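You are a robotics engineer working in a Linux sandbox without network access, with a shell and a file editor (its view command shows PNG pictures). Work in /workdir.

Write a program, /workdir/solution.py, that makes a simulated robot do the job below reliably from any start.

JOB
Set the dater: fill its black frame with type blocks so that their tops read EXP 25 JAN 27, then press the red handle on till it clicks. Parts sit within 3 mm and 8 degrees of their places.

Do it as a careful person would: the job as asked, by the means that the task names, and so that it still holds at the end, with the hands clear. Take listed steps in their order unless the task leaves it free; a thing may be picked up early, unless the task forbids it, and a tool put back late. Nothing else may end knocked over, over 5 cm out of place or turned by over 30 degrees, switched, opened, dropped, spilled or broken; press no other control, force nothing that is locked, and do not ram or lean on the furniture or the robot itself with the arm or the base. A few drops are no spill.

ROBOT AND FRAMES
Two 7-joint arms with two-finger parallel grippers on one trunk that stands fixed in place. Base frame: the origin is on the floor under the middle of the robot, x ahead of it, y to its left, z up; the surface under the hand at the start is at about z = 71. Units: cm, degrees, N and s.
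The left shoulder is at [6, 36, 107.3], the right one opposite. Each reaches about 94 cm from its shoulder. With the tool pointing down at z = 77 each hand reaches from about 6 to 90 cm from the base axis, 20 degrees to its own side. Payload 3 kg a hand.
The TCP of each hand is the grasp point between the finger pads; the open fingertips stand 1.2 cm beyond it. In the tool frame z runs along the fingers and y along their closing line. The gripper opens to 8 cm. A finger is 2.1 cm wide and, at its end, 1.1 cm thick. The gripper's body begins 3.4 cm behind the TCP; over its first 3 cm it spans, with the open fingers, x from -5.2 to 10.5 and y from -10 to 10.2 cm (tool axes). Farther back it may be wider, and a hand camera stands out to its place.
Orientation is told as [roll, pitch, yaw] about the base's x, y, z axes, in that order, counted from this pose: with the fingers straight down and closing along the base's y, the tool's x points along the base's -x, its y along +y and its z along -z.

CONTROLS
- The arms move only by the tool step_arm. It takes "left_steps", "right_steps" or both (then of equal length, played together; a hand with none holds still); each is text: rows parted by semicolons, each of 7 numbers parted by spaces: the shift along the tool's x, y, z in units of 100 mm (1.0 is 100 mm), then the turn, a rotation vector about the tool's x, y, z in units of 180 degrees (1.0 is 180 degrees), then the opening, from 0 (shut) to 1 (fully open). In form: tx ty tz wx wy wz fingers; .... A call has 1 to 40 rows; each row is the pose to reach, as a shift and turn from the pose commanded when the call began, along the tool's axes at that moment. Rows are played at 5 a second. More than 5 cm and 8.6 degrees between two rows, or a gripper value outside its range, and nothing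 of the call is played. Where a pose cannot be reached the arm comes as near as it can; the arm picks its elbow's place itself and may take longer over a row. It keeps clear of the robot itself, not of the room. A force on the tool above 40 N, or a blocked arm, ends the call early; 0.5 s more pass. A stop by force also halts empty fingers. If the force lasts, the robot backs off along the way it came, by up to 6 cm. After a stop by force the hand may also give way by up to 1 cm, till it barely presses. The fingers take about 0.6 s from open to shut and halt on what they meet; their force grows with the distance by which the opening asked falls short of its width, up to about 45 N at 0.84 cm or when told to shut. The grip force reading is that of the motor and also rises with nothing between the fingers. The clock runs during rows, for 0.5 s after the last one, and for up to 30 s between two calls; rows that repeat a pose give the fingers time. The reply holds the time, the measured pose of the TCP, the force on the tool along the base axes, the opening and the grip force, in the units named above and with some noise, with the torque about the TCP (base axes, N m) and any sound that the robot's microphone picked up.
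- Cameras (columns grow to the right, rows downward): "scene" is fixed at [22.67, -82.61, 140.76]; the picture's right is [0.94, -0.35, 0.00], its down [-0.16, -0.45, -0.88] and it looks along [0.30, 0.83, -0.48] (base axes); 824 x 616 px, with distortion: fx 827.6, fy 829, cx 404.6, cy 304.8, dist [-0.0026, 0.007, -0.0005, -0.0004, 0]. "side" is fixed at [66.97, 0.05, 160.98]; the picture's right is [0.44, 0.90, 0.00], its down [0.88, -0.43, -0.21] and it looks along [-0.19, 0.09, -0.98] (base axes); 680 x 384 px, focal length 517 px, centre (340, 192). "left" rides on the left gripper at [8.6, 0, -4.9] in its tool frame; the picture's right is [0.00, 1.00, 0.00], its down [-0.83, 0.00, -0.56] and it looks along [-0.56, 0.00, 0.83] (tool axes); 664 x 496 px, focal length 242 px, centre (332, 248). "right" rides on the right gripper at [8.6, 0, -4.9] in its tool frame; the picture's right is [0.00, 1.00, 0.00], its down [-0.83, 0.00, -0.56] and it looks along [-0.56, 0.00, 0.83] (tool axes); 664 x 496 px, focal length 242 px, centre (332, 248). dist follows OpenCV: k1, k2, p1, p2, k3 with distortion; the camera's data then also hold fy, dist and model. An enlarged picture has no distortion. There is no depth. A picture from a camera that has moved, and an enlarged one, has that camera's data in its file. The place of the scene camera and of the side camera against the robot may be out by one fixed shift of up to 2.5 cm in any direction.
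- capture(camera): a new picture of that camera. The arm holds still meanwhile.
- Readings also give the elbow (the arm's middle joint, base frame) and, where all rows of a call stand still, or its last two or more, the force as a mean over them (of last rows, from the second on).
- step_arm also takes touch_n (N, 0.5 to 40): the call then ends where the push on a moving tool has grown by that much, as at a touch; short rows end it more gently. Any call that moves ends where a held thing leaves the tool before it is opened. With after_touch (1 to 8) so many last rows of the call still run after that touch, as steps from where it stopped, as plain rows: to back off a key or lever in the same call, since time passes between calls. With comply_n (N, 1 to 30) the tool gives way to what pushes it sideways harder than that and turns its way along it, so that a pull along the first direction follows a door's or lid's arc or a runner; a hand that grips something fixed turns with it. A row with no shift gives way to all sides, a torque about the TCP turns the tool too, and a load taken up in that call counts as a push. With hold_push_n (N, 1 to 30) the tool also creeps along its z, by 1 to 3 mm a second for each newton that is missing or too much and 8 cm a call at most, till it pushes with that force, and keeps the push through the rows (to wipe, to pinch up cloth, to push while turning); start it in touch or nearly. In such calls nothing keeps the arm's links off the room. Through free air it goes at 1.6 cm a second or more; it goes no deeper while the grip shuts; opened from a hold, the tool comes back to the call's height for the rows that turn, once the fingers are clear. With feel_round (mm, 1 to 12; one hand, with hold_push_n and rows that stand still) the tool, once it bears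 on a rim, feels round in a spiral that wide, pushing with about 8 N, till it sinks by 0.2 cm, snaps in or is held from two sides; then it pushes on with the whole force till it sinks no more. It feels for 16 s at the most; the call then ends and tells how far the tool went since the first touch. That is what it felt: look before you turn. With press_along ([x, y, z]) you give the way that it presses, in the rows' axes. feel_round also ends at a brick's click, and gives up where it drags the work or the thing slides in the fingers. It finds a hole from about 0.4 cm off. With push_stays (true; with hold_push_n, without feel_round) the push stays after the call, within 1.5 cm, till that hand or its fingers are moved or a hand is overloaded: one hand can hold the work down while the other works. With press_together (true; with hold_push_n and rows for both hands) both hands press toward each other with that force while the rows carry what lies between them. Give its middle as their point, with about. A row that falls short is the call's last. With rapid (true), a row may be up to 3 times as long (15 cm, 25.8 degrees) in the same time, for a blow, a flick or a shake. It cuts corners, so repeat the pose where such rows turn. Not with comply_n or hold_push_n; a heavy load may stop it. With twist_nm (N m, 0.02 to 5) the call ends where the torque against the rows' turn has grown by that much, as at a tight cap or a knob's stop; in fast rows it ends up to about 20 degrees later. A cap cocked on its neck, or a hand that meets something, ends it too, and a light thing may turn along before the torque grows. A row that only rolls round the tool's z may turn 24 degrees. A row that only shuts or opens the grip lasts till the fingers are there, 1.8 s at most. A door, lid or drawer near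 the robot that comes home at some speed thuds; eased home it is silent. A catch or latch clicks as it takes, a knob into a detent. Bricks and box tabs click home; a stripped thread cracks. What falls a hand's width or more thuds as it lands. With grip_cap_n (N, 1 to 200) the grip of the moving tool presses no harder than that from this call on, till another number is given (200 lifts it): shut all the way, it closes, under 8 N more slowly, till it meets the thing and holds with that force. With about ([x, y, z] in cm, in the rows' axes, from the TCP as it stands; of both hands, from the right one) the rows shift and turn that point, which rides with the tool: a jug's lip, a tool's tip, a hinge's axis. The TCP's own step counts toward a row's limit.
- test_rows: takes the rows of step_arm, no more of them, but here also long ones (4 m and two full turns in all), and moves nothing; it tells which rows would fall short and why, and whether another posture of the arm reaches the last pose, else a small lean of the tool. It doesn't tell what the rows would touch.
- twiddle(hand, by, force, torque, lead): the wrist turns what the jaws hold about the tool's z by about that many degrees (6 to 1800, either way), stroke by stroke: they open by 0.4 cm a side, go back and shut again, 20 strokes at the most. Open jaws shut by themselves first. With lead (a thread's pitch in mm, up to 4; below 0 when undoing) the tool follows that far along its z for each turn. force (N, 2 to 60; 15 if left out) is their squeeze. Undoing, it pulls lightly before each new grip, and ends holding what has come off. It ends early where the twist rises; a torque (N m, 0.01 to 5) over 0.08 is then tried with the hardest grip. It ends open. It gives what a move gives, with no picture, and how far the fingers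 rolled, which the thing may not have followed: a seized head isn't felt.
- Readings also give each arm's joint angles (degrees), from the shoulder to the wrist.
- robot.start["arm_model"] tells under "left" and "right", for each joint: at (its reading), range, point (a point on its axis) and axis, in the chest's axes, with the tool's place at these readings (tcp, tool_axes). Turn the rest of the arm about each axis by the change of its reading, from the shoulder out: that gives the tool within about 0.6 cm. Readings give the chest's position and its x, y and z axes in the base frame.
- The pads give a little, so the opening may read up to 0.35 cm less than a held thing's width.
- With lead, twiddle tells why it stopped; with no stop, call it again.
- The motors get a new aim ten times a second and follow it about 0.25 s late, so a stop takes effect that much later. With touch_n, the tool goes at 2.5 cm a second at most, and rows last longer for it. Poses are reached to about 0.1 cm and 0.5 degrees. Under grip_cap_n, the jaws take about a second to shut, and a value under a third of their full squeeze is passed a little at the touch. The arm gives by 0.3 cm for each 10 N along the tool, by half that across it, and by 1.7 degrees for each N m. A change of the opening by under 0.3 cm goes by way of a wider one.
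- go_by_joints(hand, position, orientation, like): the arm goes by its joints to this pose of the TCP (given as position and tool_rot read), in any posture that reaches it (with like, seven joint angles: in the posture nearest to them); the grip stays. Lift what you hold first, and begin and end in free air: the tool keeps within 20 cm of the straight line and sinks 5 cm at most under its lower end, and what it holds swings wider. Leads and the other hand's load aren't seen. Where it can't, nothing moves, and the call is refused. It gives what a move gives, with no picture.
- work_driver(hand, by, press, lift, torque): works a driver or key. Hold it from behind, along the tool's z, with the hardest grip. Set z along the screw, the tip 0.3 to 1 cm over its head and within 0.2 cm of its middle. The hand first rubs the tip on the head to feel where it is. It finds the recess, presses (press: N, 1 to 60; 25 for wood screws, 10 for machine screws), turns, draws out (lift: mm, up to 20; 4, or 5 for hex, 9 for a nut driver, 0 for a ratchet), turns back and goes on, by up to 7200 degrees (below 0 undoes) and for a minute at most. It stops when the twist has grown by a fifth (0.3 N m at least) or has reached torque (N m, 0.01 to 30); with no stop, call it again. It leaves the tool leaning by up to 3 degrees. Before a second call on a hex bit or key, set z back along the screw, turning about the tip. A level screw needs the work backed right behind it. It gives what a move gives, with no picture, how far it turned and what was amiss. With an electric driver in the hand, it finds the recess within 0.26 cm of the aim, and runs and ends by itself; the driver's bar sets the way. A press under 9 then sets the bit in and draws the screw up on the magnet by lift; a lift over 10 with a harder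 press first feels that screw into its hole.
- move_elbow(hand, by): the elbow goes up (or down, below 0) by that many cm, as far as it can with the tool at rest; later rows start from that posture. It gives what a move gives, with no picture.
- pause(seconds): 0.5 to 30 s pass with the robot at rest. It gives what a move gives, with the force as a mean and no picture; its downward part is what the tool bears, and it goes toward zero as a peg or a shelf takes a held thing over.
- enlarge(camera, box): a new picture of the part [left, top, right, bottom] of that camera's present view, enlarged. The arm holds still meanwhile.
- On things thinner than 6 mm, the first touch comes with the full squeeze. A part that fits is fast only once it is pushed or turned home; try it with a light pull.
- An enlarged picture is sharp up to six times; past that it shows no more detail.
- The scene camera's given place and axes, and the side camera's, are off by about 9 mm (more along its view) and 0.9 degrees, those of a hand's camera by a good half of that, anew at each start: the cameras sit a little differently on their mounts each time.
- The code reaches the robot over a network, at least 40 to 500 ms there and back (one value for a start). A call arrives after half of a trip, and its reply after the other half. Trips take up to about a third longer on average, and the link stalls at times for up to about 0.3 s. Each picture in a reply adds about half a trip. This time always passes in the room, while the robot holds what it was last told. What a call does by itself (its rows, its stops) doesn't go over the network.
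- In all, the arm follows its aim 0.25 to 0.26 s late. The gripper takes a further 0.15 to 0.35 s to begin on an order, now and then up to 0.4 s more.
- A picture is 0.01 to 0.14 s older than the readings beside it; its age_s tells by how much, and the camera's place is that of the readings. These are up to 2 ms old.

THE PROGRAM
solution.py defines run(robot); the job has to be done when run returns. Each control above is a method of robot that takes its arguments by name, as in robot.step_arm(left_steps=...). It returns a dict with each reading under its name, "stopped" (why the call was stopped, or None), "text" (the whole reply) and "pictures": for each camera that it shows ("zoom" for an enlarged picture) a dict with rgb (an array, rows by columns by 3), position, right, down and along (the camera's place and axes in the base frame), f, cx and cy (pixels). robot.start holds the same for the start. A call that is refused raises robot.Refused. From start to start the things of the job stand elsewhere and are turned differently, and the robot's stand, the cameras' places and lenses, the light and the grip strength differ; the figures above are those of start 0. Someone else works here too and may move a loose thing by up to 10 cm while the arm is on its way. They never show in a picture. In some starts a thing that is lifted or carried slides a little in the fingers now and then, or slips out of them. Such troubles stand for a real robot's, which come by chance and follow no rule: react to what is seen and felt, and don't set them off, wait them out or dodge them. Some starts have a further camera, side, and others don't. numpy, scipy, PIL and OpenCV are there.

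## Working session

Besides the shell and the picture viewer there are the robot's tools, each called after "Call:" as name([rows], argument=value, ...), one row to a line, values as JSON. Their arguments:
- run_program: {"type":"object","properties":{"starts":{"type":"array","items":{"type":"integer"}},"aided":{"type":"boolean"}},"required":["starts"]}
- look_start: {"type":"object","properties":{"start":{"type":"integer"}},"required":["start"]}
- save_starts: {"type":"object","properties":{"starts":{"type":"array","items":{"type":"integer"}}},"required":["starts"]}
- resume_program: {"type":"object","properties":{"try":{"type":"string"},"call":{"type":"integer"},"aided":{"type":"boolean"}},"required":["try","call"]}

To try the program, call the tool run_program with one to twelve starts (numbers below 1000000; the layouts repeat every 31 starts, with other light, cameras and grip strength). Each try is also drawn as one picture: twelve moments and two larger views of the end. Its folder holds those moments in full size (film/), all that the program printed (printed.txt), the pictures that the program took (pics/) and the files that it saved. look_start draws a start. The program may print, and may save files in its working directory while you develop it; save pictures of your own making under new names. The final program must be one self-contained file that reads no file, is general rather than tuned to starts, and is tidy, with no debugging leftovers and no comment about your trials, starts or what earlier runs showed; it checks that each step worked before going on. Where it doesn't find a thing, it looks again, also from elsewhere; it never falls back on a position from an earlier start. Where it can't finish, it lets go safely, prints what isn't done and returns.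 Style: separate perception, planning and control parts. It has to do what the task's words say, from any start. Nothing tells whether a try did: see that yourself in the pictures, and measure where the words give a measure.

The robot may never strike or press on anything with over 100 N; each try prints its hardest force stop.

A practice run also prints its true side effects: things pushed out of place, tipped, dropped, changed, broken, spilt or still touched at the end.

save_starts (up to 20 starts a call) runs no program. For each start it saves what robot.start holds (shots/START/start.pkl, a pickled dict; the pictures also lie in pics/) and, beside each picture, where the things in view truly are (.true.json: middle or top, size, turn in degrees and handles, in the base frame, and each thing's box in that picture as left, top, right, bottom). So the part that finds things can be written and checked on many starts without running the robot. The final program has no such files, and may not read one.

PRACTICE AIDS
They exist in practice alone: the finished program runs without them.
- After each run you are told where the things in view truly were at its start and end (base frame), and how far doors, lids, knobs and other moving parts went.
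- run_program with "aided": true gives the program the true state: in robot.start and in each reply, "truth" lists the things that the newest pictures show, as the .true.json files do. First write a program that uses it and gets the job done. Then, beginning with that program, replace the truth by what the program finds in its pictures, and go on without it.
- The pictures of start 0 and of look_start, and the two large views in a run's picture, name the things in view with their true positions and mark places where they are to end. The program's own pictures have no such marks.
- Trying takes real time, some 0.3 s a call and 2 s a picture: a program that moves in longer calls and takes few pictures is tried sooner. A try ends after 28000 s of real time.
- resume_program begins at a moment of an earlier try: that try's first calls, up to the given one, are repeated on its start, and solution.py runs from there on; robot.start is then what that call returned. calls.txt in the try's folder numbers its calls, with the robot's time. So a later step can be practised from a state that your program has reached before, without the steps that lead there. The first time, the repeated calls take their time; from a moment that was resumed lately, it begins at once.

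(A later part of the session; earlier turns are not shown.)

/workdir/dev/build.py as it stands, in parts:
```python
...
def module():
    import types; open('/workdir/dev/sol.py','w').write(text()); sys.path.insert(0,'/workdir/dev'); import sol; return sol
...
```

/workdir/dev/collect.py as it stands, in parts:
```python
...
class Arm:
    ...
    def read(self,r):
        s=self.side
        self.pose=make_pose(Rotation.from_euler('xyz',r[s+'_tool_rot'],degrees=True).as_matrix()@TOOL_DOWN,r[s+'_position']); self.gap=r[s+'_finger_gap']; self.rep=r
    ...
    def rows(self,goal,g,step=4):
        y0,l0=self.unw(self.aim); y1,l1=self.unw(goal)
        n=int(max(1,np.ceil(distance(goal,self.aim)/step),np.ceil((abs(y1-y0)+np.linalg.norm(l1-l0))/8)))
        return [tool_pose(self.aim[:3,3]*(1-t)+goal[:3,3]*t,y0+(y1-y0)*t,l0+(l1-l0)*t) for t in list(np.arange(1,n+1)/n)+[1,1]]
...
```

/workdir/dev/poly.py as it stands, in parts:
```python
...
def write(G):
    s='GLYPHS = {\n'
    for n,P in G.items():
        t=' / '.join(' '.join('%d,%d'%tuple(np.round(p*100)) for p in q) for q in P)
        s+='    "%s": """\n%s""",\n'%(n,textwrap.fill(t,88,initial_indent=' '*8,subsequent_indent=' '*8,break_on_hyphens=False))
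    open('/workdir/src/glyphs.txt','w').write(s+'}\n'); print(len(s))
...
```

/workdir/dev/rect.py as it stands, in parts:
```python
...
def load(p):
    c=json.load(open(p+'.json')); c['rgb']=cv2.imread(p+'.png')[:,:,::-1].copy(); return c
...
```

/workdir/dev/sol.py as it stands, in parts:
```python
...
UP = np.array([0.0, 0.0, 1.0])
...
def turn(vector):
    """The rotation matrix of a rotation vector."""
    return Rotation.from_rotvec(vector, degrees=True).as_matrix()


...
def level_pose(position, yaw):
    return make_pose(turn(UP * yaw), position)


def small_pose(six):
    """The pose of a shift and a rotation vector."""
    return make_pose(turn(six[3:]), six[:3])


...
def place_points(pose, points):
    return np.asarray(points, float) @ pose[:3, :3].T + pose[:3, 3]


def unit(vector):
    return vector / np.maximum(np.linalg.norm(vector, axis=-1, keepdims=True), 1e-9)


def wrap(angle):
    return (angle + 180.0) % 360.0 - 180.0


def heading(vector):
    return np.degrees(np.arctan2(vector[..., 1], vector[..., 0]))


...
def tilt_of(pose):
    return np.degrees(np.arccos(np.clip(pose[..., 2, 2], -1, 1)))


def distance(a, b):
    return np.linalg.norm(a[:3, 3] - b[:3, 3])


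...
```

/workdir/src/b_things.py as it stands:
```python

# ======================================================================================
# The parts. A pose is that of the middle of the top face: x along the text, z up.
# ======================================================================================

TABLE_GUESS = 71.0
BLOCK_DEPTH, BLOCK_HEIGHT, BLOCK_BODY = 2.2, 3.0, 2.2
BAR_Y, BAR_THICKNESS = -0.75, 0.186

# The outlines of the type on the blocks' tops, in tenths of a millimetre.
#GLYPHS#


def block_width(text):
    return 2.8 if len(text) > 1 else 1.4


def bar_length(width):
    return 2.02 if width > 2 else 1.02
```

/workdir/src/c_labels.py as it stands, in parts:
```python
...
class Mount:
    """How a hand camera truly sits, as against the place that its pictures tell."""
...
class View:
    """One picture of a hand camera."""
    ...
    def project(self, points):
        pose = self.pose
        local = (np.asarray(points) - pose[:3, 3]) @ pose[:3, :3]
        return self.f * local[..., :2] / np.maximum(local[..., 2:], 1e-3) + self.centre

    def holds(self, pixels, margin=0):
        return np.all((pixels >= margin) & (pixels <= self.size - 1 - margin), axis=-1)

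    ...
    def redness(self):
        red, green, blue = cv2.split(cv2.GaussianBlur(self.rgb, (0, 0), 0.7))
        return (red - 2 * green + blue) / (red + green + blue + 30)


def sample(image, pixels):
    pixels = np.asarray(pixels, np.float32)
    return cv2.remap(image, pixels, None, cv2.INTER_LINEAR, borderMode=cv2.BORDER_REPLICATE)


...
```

View /workdir/dev/t1.png

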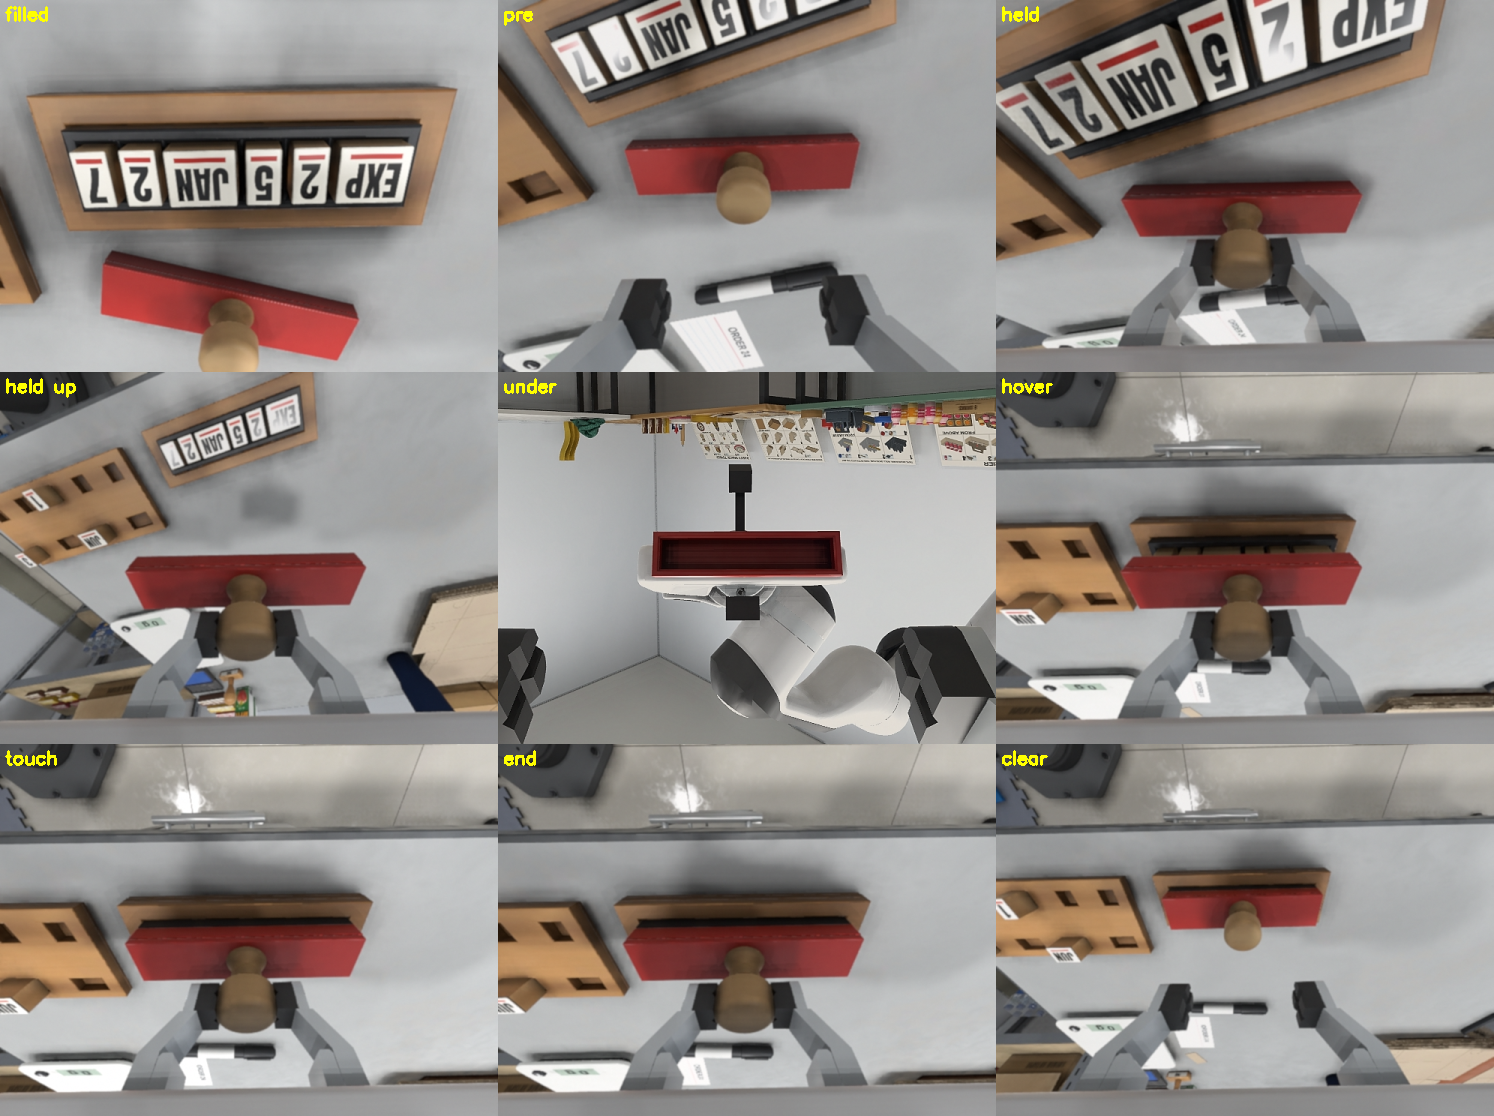

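```bash
cd /workdir; python3 - <<'E'
s=open('src/b_things.py').read()
s=s.replace('''BAR_Y, BAR_THICKNESS = -0.75, 0.186
''','''BAR_Y, BAR_THICKNESS = -0.75, 0.186

FRAME_SIZE = (14.4, 3.3, 0.9)
FRAME_TOP = 2.5  # over the table
REST_SIZE = (17.3, 5.9, 1.6)
DIVIDERS = np.array([-3.6, -1.8, 0.0, 3.2, 5.0])
POCKETS = (("EXP", -5.2), ("2", -2.7), ("5", -0.9), ("JAN", 1.6), ("2", 4.1), ("7", 5.9))
SEATED_BLOCK = 1.1  # the top of a seated block over the frame's top

HANDLE_SIZE = (14.4, 3.3, 1.6)
KNOB_RADIUS, KNOB_HEIGHT = 1.45, 4.0
SEATED_HANDLE = 1.6  # the red top of the seated handle over the frame's top
''')
open('src/b_things.py','w').write(s)
s=open('src/c_labels.py').read()
s=s.replace('''        return (red - 2 * green + blue) / (red + green + blue + 30)
''','''        return (red - 2 * green + blue) / (red + green + blue + 30)

    def brownness(self):
        red, _, blue = cv2.split(cv2.GaussianBlur(self.rgb, (0, 0), 0.7))
        return (red - blue) / (red + blue + 30)
''')
open('src/c_labels.py','w').write(s)
E
cat > src/d_shapes.py <<'E'

# ---- Frame and handle ----------------------------------------------------------------


def plane_grid(middle, reach, step, height):
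    """A level square of points; x grows along the columns, y along the rows."""
    ticks = np.arange(-reach, reach + step / 2, step)
    x, y = np.meshgrid(ticks + middle[0], ticks + middle[1])
    return np.stack([x, y, np.full_like(x, height)], axis=-1)


def find_oblong(view, inside, around, size, middle, reach, height):
    """The level oblong that best has the one look inside and the other around it."""
    step = 0.3
    grid = plane_grid(middle, reach + 9, step, height)
    pixels = view.project(grid)
    inside, around = (np.float32((np.clip(sample(look, pixels), 0, 1) - 0.5) * view.holds(pixels))
                      for look in (inside, around))
    patch = plane_grid((0, 0), 9, step, 0)
    best = (-1.0, None)
    for yaw in range(0, 180, 3):
        beyond = (np.abs(patch @ turn(UP * yaw))[..., :2] - np.array(size[:2]) / 2).max(axis=-1)
        core, ring = np.float32(beyond < 0), np.float32((beyond > 0.2) & (beyond < 1.1))
        scores = (cv2.matchTemplate(inside, core / core.sum(), cv2.TM_CCORR)
                  + cv2.matchTemplate(around, ring / ring.sum(), cv2.TM_CCORR))
        if scores.max() > best[0]:
            row, column = np.add(np.unravel_index(scores.argmax(), scores.shape), len(patch) // 2)
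            best = scores.max(), level_pose(grid[row, column], yaw)
    return best


def silhouette(view, pose, size):
    """Points along the outline of a box, in its own axes, and the edges' directions."""
    half = np.array(size) / 2
    eye = place_points(np.linalg.inv(pose), view.pose[:3, 3]) + UP * half[2]
    points, edges = [], []
    for axis, signs in product(range(3), product((1, -1), repeat=2)):
        across = [other for other in range(3) if other != axis]
        if np.count_nonzero(eye[across] * signs > half[across]) == 1:
            line = np.zeros((int(np.clip(size[axis] * 6, 6, 36)), 3))
            line[:, axis] = np.linspace(0.2 - half[axis], half[axis] - 0.2, len(line))
            line[:, across] = half[across] * signs
            points.extend(line - UP * half[2])
            edges.extend([np.eye(3)[axis]] * len(line))
    return np.array(points), np.array(edges)


def fit_outline(view, look, pose, size, leeway, reaches):
    """Moves a box till its outline lies where the look drops off.

    leeway tells how far it may be off in each of its six freedoms. Returns the pose and
    the share of the outline that agrees.
    """
    start, six = pose, np.zeros(6)
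    for reach in reaches:
        points, edges = silhouette(view, pose, size)
        pixels = view.project(place_points(pose, points))
        along = unit(view.project(place_points(pose, points + 0.1 * edges)) - pixels)
        normals = along[:, ::-1] * [1, -1]
        normals *= np.sign(np.sum(normals * (pixels - pixels.mean(axis=0)), axis=1))[:, None]
        scale = view.f / distance(view.pose, pose)
        offsets = np.arange(-reach * scale - 3, reach * scale + 3, 0.25)
        profiles = sample(look, pixels[:, None] + normals[:, None] * offsets[:, None])
        drop = -ndimage.gaussian_filter1d(np.clip(profiles, 0, 1), 5, axis=1, order=1)
        found = offsets[drop.argmax(axis=1)]
        used = (drop.max(axis=1) > 0.012) & view.holds(pixels, 3)
        if used.sum() < 20:
            return pose, 0.0
        targets = pixels + normals * found[:, None]

        def misses(six):
            seen = view.project(place_points(start @ small_pose(six), points))
            return np.sum((seen - targets) * normals, axis=1)[used] / scale

        def residuals(six):
            miss = misses(six) / (0.15 * reach)
            return np.r_[np.sign(miss) * np.sqrt(np.log1p(miss ** 2)), six / leeway]

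        six = least_squares(residuals, six).x
        pose = start @ small_pose(six)
    return pose, np.count_nonzero(np.abs(misses(six)) < 0.04 + 1.0 / scale) / len(points)


def spot_frame(view, middle, reach, table):
    """A score and a rough pose of the dark frame in its wooden rest."""
    brown = view.brownness()
    dark = 2.2 - 3.2 * view.rgb[..., 0] / np.percentile(view.rgb[..., 0], 70)
    return find_oblong(view, dark, 5 * brown, FRAME_SIZE, middle, reach, table + FRAME_TOP - 0.4)


def measure_frame(view, middle, table):
    """The frame's pose from a picture taken right above it, or None."""
    score, pose = spot_frame(view, middle, 4, table)
    if score < 0.4:
        return None
    pose[2, 3] = table + FRAME_TOP
    leeway = np.array([3, 3, 0.05, 0.01, 0.01, 10])
    pose, agreed = fit_outline(view, 1 - 3.5 * view.brownness(), pose, FRAME_SIZE, leeway,
                               (0.45, 0.3, 0.15))
    if agreed < 0.6:
        return None
    x = np.arange(-6.5, 6.5, 0.02)
    strip = np.stack(np.broadcast_arrays(x, np.linspace(-0.7, 0.7, 15)[:, None], 0), axis=-1)
    colour = np.log(sample(view.rgb, view.project(place_points(pose, strip))).mean(axis=0) + 10)
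    ridges = np.abs(ndimage.gaussian_filter1d(colour[:, 2], 3, order=2))
    drawn = np.abs(x[:, None] - DIVIDERS).min(axis=1) < 0.3
    flipped = ridges[drawn[::-1] & ~drawn].mean() > ridges[drawn & ~drawn[::-1]].mean()
    return pose @ level_pose((0, 0, 0), 180) if flipped else pose


def spot_handle(view, middle, reach, height):
    """A score and a rough pose of the red handle, its red top being at this height."""
    red = 5 * view.redness() - 0.1
    return find_oblong(view, red, 1 - red, HANDLE_SIZE, middle, reach, height - 0.3)


def measure_handle(view, guess, leeway):
    """The handle's pose, starting from a guess at it, or None."""
    look = 4 * view.redness()
    best, most = None, 0.55
    for twist in (0, 12, -12, 25, -25):
        pose, agreed = fit_outline(view, look, guess @ level_pose((0, 0, 0), twist), HANDLE_SIZE,
                                   np.array(leeway), (1.5, 0.8, 0.4, 0.15))
        if agreed > most:
            best, most = pose, agreed
        if most > 0.7:
            break
    return best


# ---- The table -----------------------------------------------------------------------


def bare_table(view, grid, seeds):
    """Where on the grid the picture shows the plain surface that most seeds lie on."""
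    pixels = view.project(grid)
    rgb = np.log(cv2.GaussianBlur(sample(view.rgb, pixels), (0, 0), 1.0) + 8)
    light = rgb.mean(axis=-1)
    tint = rgb - light[..., None]
    slope = np.hypot(*np.gradient(light, grid[0, 1, 0] - grid[0, 0, 0]))
    seen = view.holds(pixels, 3)
    smooth = seen & (slope < 0.11)
    grey = seeds & smooth & (np.linalg.norm(tint, axis=-1) < 0.2)
    if grey.sum() < 30:
        return np.zeros_like(seen)
    alike = seen & (np.linalg.norm(tint - np.median(tint[grey], axis=0), axis=-1) < 0.05)
    patches, _ = ndimage.label(ndimage.binary_opening(smooth & alike, iterations=2))
    votes = np.bincount(patches[grey], minlength=2)
    table = patches == 1 + votes[1:].argmax()
    cells, nearest = ndimage.distance_transform_edt(~table, return_indices=True)
    shade = light - light[tuple(nearest)]
    return alike & (cells < 5) & (shade > -0.5) & (shade < 0.06)

E
cat > dev/t_shapes.py <<'E'
import sys,pickle,time; sys.path.insert(0,'/workdir/dev'); import build; S=build.module(); import numpy as np, cv2
np.set_printoptions(precision=2,suppress=True)
M,P=pickle.load(open('dev/ba.pkl','rb')); ims=[]
for s in M:
    L,th=pickle.load(open(f'runs/014_start{s}/log.pkl','rb')); m=S.Mount(); m.error=S.small_pose(M[s]); A,B=pickle.load(open(f'dev/sight{s}.pkl','rb'))
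    table=np.percentile([P[s,i][2,3] for i in range(len(B))],20)-3; off=np.median([P[s,i][:2,3]-B[i][1][:2] for i in range(len(B))],0)
    f=[t for t in th if t['name']=='dater frame'][0]; h=[t for t in th if t['name']=='dater handle'][0]
    e=lambda T,t:np.r_[T[:2,3]-off-t['centre'][:2],T[2,3]-table,S.wrap(S.heading(T[:3,0])-t['yaw'])]
    W=[S.View(x[1],m) for x in L if x[0]=='wide']; t0=time.time()
    F=[S.spot_frame(v,(65,0),35,table) for v in W]; H=[S.spot_handle(v,(65,0),35,table+1.6) for v in W]
    print(s,'t%.1f'%(time.time()-t0),'F',np.array([a[0] for a in F]),e(max(F,key=lambda a:a[0])[1],f),'H',np.array([a[0] for a in H]),e(max(H,key=lambda a:a[0])[1],h))
    for x in L:
        v=S.View(x[1],m)
        if x[0]=='frame':
            T=S.measure_frame(v,f['centre'],table); print('   frame',None if T is None else e(T,f),end='')
            if T is not None:
                T2,a=S.fit_outline(v,1-3.5*v.brownness(),T,S.FRAME_SIZE,np.array([3,3,3,.01,.01,10]),(.15,.15)); print(e(T2,f),round(a,2),end='')
        if x[0]=='handle':
            sc,T=S.spot_handle(v,h['centre'],8,table+1.6); T[2,3]=table+1.6
            T2=S.measure_handle(v,T,[3,3,1,3,3,20]); print('   handle %.2f'%sc,None if T2 is None else (e(T2,h),S.tilt_of(T2).round(1)))
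    grid=S.plane_grid((65,0),40,.25,table); seeds=np.zeros(grid.shape[:2],bool)
    for i in range(len(B)):
        if P[s,i][2,3]<table+3.2: seeds|=np.linalg.norm(grid[...,:2]-P[s,i][:2,3],axis=-1)<4
    bs=[S.bare_table(v,grid,seeds) for v in W]; im=S.sample(W[2].rgb,W[2].project(grid)); k=W[0].holds(W[0].project(grid))&~W[2].holds(W[2].project(grid)); im[k]=S.sample(W[0].rgb,W[0].project(grid))[k]
    im[np.any(bs,0)]*=[.6,1,.6]; ims.append(np.uint8(im))
cv2.imwrite('dev/t1.png',cv2.resize(np.vstack([np.hstack(ims[:4]),np.hstack(ims[4:])]),None,fx=1.3,fy=1.3)[:,:,::-1])
E
python3 dev/t_shapes.py
```

```text
0 t2.9 F [0.85 0.83 0.86] [  -0.24   -0.24    2.1  -180.  ] H [0.57 0.74 0.59] [  -0.14   -0.04    1.3  -179.  ]
   frame [0.02 0.01 2.52 0.06][0.02 0.   2.51 0.05] 0.67   handle 0.68 (array([  0.24,   0.01,   1.51, 179.75]), np.float64(1.1))
2 t2.7 F [0.83 0.88 0.81] [  -0.32   -0.03    2.1  -180.  ] H [0.6  0.63 0.73] [  -0.02    0.17    1.3  -179.  ]
   frame [-0.05 -0.01  2.55 -0.01][-0.05 -0.01  2.55 -0.01] 0.67   handle 0.60 (array([  -0.01,   -0.  ,    1.7 , -179.97]), np.float64(0.1))
7 t2.7 F [0.92 0.96 0.39] [  -0.1     0.01    2.1  -180.  ] H [0.61 0.76 0.6 ] [  -0.      0.21    1.3  -179.  ]
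   frame [-0.03 -0.02  2.56  0.01][-0.03 -0.02  2.56  0.01] 0.67   handle 0.63 (array([  -0.07,   -0.02,    1.73, -179.62]), np.float64(0.4))
9 t2.9 F [0.65 0.9  0.74] [  -0.11   -0.05    2.1  -180.  ] H [0.62 0.75 0.61] [-0.21  0.05  1.3  -1.  ]
   frame [-0.04  0.05  2.56  0.02][-0.04  0.05  2.56  0.02] 0.67   handle 0.59 (array([-0.05,  0.03,  1.71, -0.04]), np.float64(0.4))
10 t2.6 F [0.84 0.95 0.88] [  -0.13   -0.08    2.1  -180.  ] H [0.34 0.61 0.63] [ -0.73   0.12   1.3  178.  ]
   frame [ 0.02  0.01  2.52 -0.03][ 0.02  0.01  2.52 -0.03] 0.67   handle 0.60 (array([ -0.07,   0.01,   1.7 , 179.76]), np.float64(0.7))
11 t2.4 F [0.93 0.93 0.95] [  -0.19   -0.13    2.1  -180.  ] H [0.46 0.61 0.68] [-0.49  0.07  1.3   0.  ]
   frame None   handle 0.61 (array([-0.05,  0.06,  1.72,  0.45]), np.float64(0.1))
15 t2.6 F [0.87 0.95 0.28] [  -0.13   -0.08    2.1  -180.  ] H [0.58 0.74 0.71] [ -0.13   0.02   1.3  179.  ]
   frame [-0.02  0.03  2.54  0.06][-0.02  0.03  2.54  0.06] 0.67   handle 0.62 (array([ -0.13,  -0.02,   1.75, 179.89]), np.float64(0.7))
20 t2.7 F [0.85 0.93 0.87] [  -0.1    -0.01    2.1  -180.  ] H [0.62 0.76 0.51] [-0.2   0.09  1.3   1.  ]
   frame [-0.01  0.05  2.54  0.01][-0.01  0.05  2.55  0.01] 0.67   handle 0.65 (array([ 0.11, -0.01,  1.6 , -0.88]), np.float64(1.3))
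```

```bash
cd /workdir; cat > dev/t_size.py <<'E'
import sys,pickle,time; sys.path.insert(0,'/workdir/dev'); import build; S=build.module(); import numpy as np, cv2
from scipy import ndimage
np.set_printoptions(precision=3,suppress=True)
M,P=pickle.load(open('dev/ba.pkl','rb'))
def offs(view,look,pose,size):
    points, edges = S.silhouette(view, pose, size); pixels = view.project(S.place_points(pose, points))
    along = S.unit(view.project(S.place_points(pose, points + 0.1 * edges)) - pixels); normals = along[:, ::-1] * [1, -1]
    normals *= np.sign(np.sum(normals * (pixels - pixels.mean(axis=0)), axis=1))[:, None]; scale = view.f / S.distance(view.pose, pose)
    o=np.arange(-.3*scale,.3*scale,.25); pr=S.sample(look,pixels[:,None]+normals[:,None]*o[:,None]); d=-ndimage.gaussian_filter1d(np.clip(pr,0,1),5,axis=1,order=1); f=o[d.argmax(1)]/scale
    key=[tuple(int(v) for v in np.where(e>0,0,np.sign(p+[0,0,size[2]/2]))) for p,e in zip(points,edges)]
    return {k:round(float(np.median([a for a,b in zip(f,key) if b==k])),3) for k in sorted(set(key))}
for s in M:
    if s==11: continue
    L,th=pickle.load(open(f'runs/014_start{s}/log.pkl','rb')); m=S.Mount(); m.error=S.small_pose(M[s]); A,B=pickle.load(open(f'dev/sight{s}.pkl','rb'))
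    table=np.percentile([P[s,i][2,3] for i in range(len(B))],20)-3; off=np.median([P[s,i][:2,3]-B[i][1][:2] for i in range(len(B))],0)
    f=[t for t in th if t['name']=='dater frame'][0]; h=[t for t in th if t['name']=='dater handle'][0]
    for x in L:
        v=S.View(x[1],m)
        if x[0]=='frame':
            T=S.measure_frame(v,f['centre'],table); T[2,3]=table+2.5; print(s,'F',np.array(list(offs(v,1-3.5*v.brownness(),T,S.FRAME_SIZE).values())),end=' ')
        if x[0]=='handle':
            sc,T=S.spot_handle(v,h['centre'],8,table+1.6); T[2,3]=table+1.6
            T=S.measure_handle(v,T,[3,3,.001,.01,.01,20]); print('H',offs(v,4*v.redness(),T,S.HANDLE_SIZE))
E
python3 dev/t_size.py
```

```text
0 F [0.004 0.012 0.105 0.004] H {(-1, -1, 0): -0.026, (-1, 0, -1): -0.202, (0, -1, 1): -0.006, (0, 1, -1): -0.006, (1, 0, 1): -0.006, (1, 1, 0): 0.013}
2 F [0.024 0.016 0.112 0.024] H {(-1, 0, 1): 0.016, (-1, 1, 0): 0.006, (0, -1, 1): 0.016, (0, 1, -1): 0.006, (1, 0, 1): 0.073, (1, 1, 0): 0.083}
7 F [0.026 0.011 0.104 0.026] H {(-1, -1, 0): 0.005, (-1, 0, -1): 0.025, (0, -1, 1): 0.015, (0, 1, -1): 0.005, (1, 0, 1): 0.084, (1, 1, 0): 0.084}
9 F [0.031 0.016 0.112 0.024] H {(-1, 0, 1): 0.066, (-1, 1, 0): 0.075, (0, -1, 1): 0.019, (0, 1, -1): 0.01, (1, 0, 1): 0.01, (1, 1, 0): 0.01}
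10 F [0.01  0.01  0.111 0.002] H {(-1, 0, 1): 0.058, (-1, 1, 0): 0.068, (0, -1, 1): -0.001, (0, 1, -1): -0.001, (1, 0, 1): 0.009, (1, 1, 0): -0.001}
15 F [0.021 0.014 0.09  0.021] H {(-1, 0, 1): 0.055, (-1, 1, 0): 0.055, (0, -1, 1): 0.031, (0, 1, -1): 0.007, (1, -1, 0): 0.017, (1, 0, -1): 0.007}
20 F [0.017 0.013 0.098 0.017] H {(-1, -1, 0): 0.032, (-1, 0, -1): -0.101, (0, -1, 1): 0.013, (0, 1, -1): 0.003, (1, 0, 1): -0.006, (1, 1, 0): 0.013}
```

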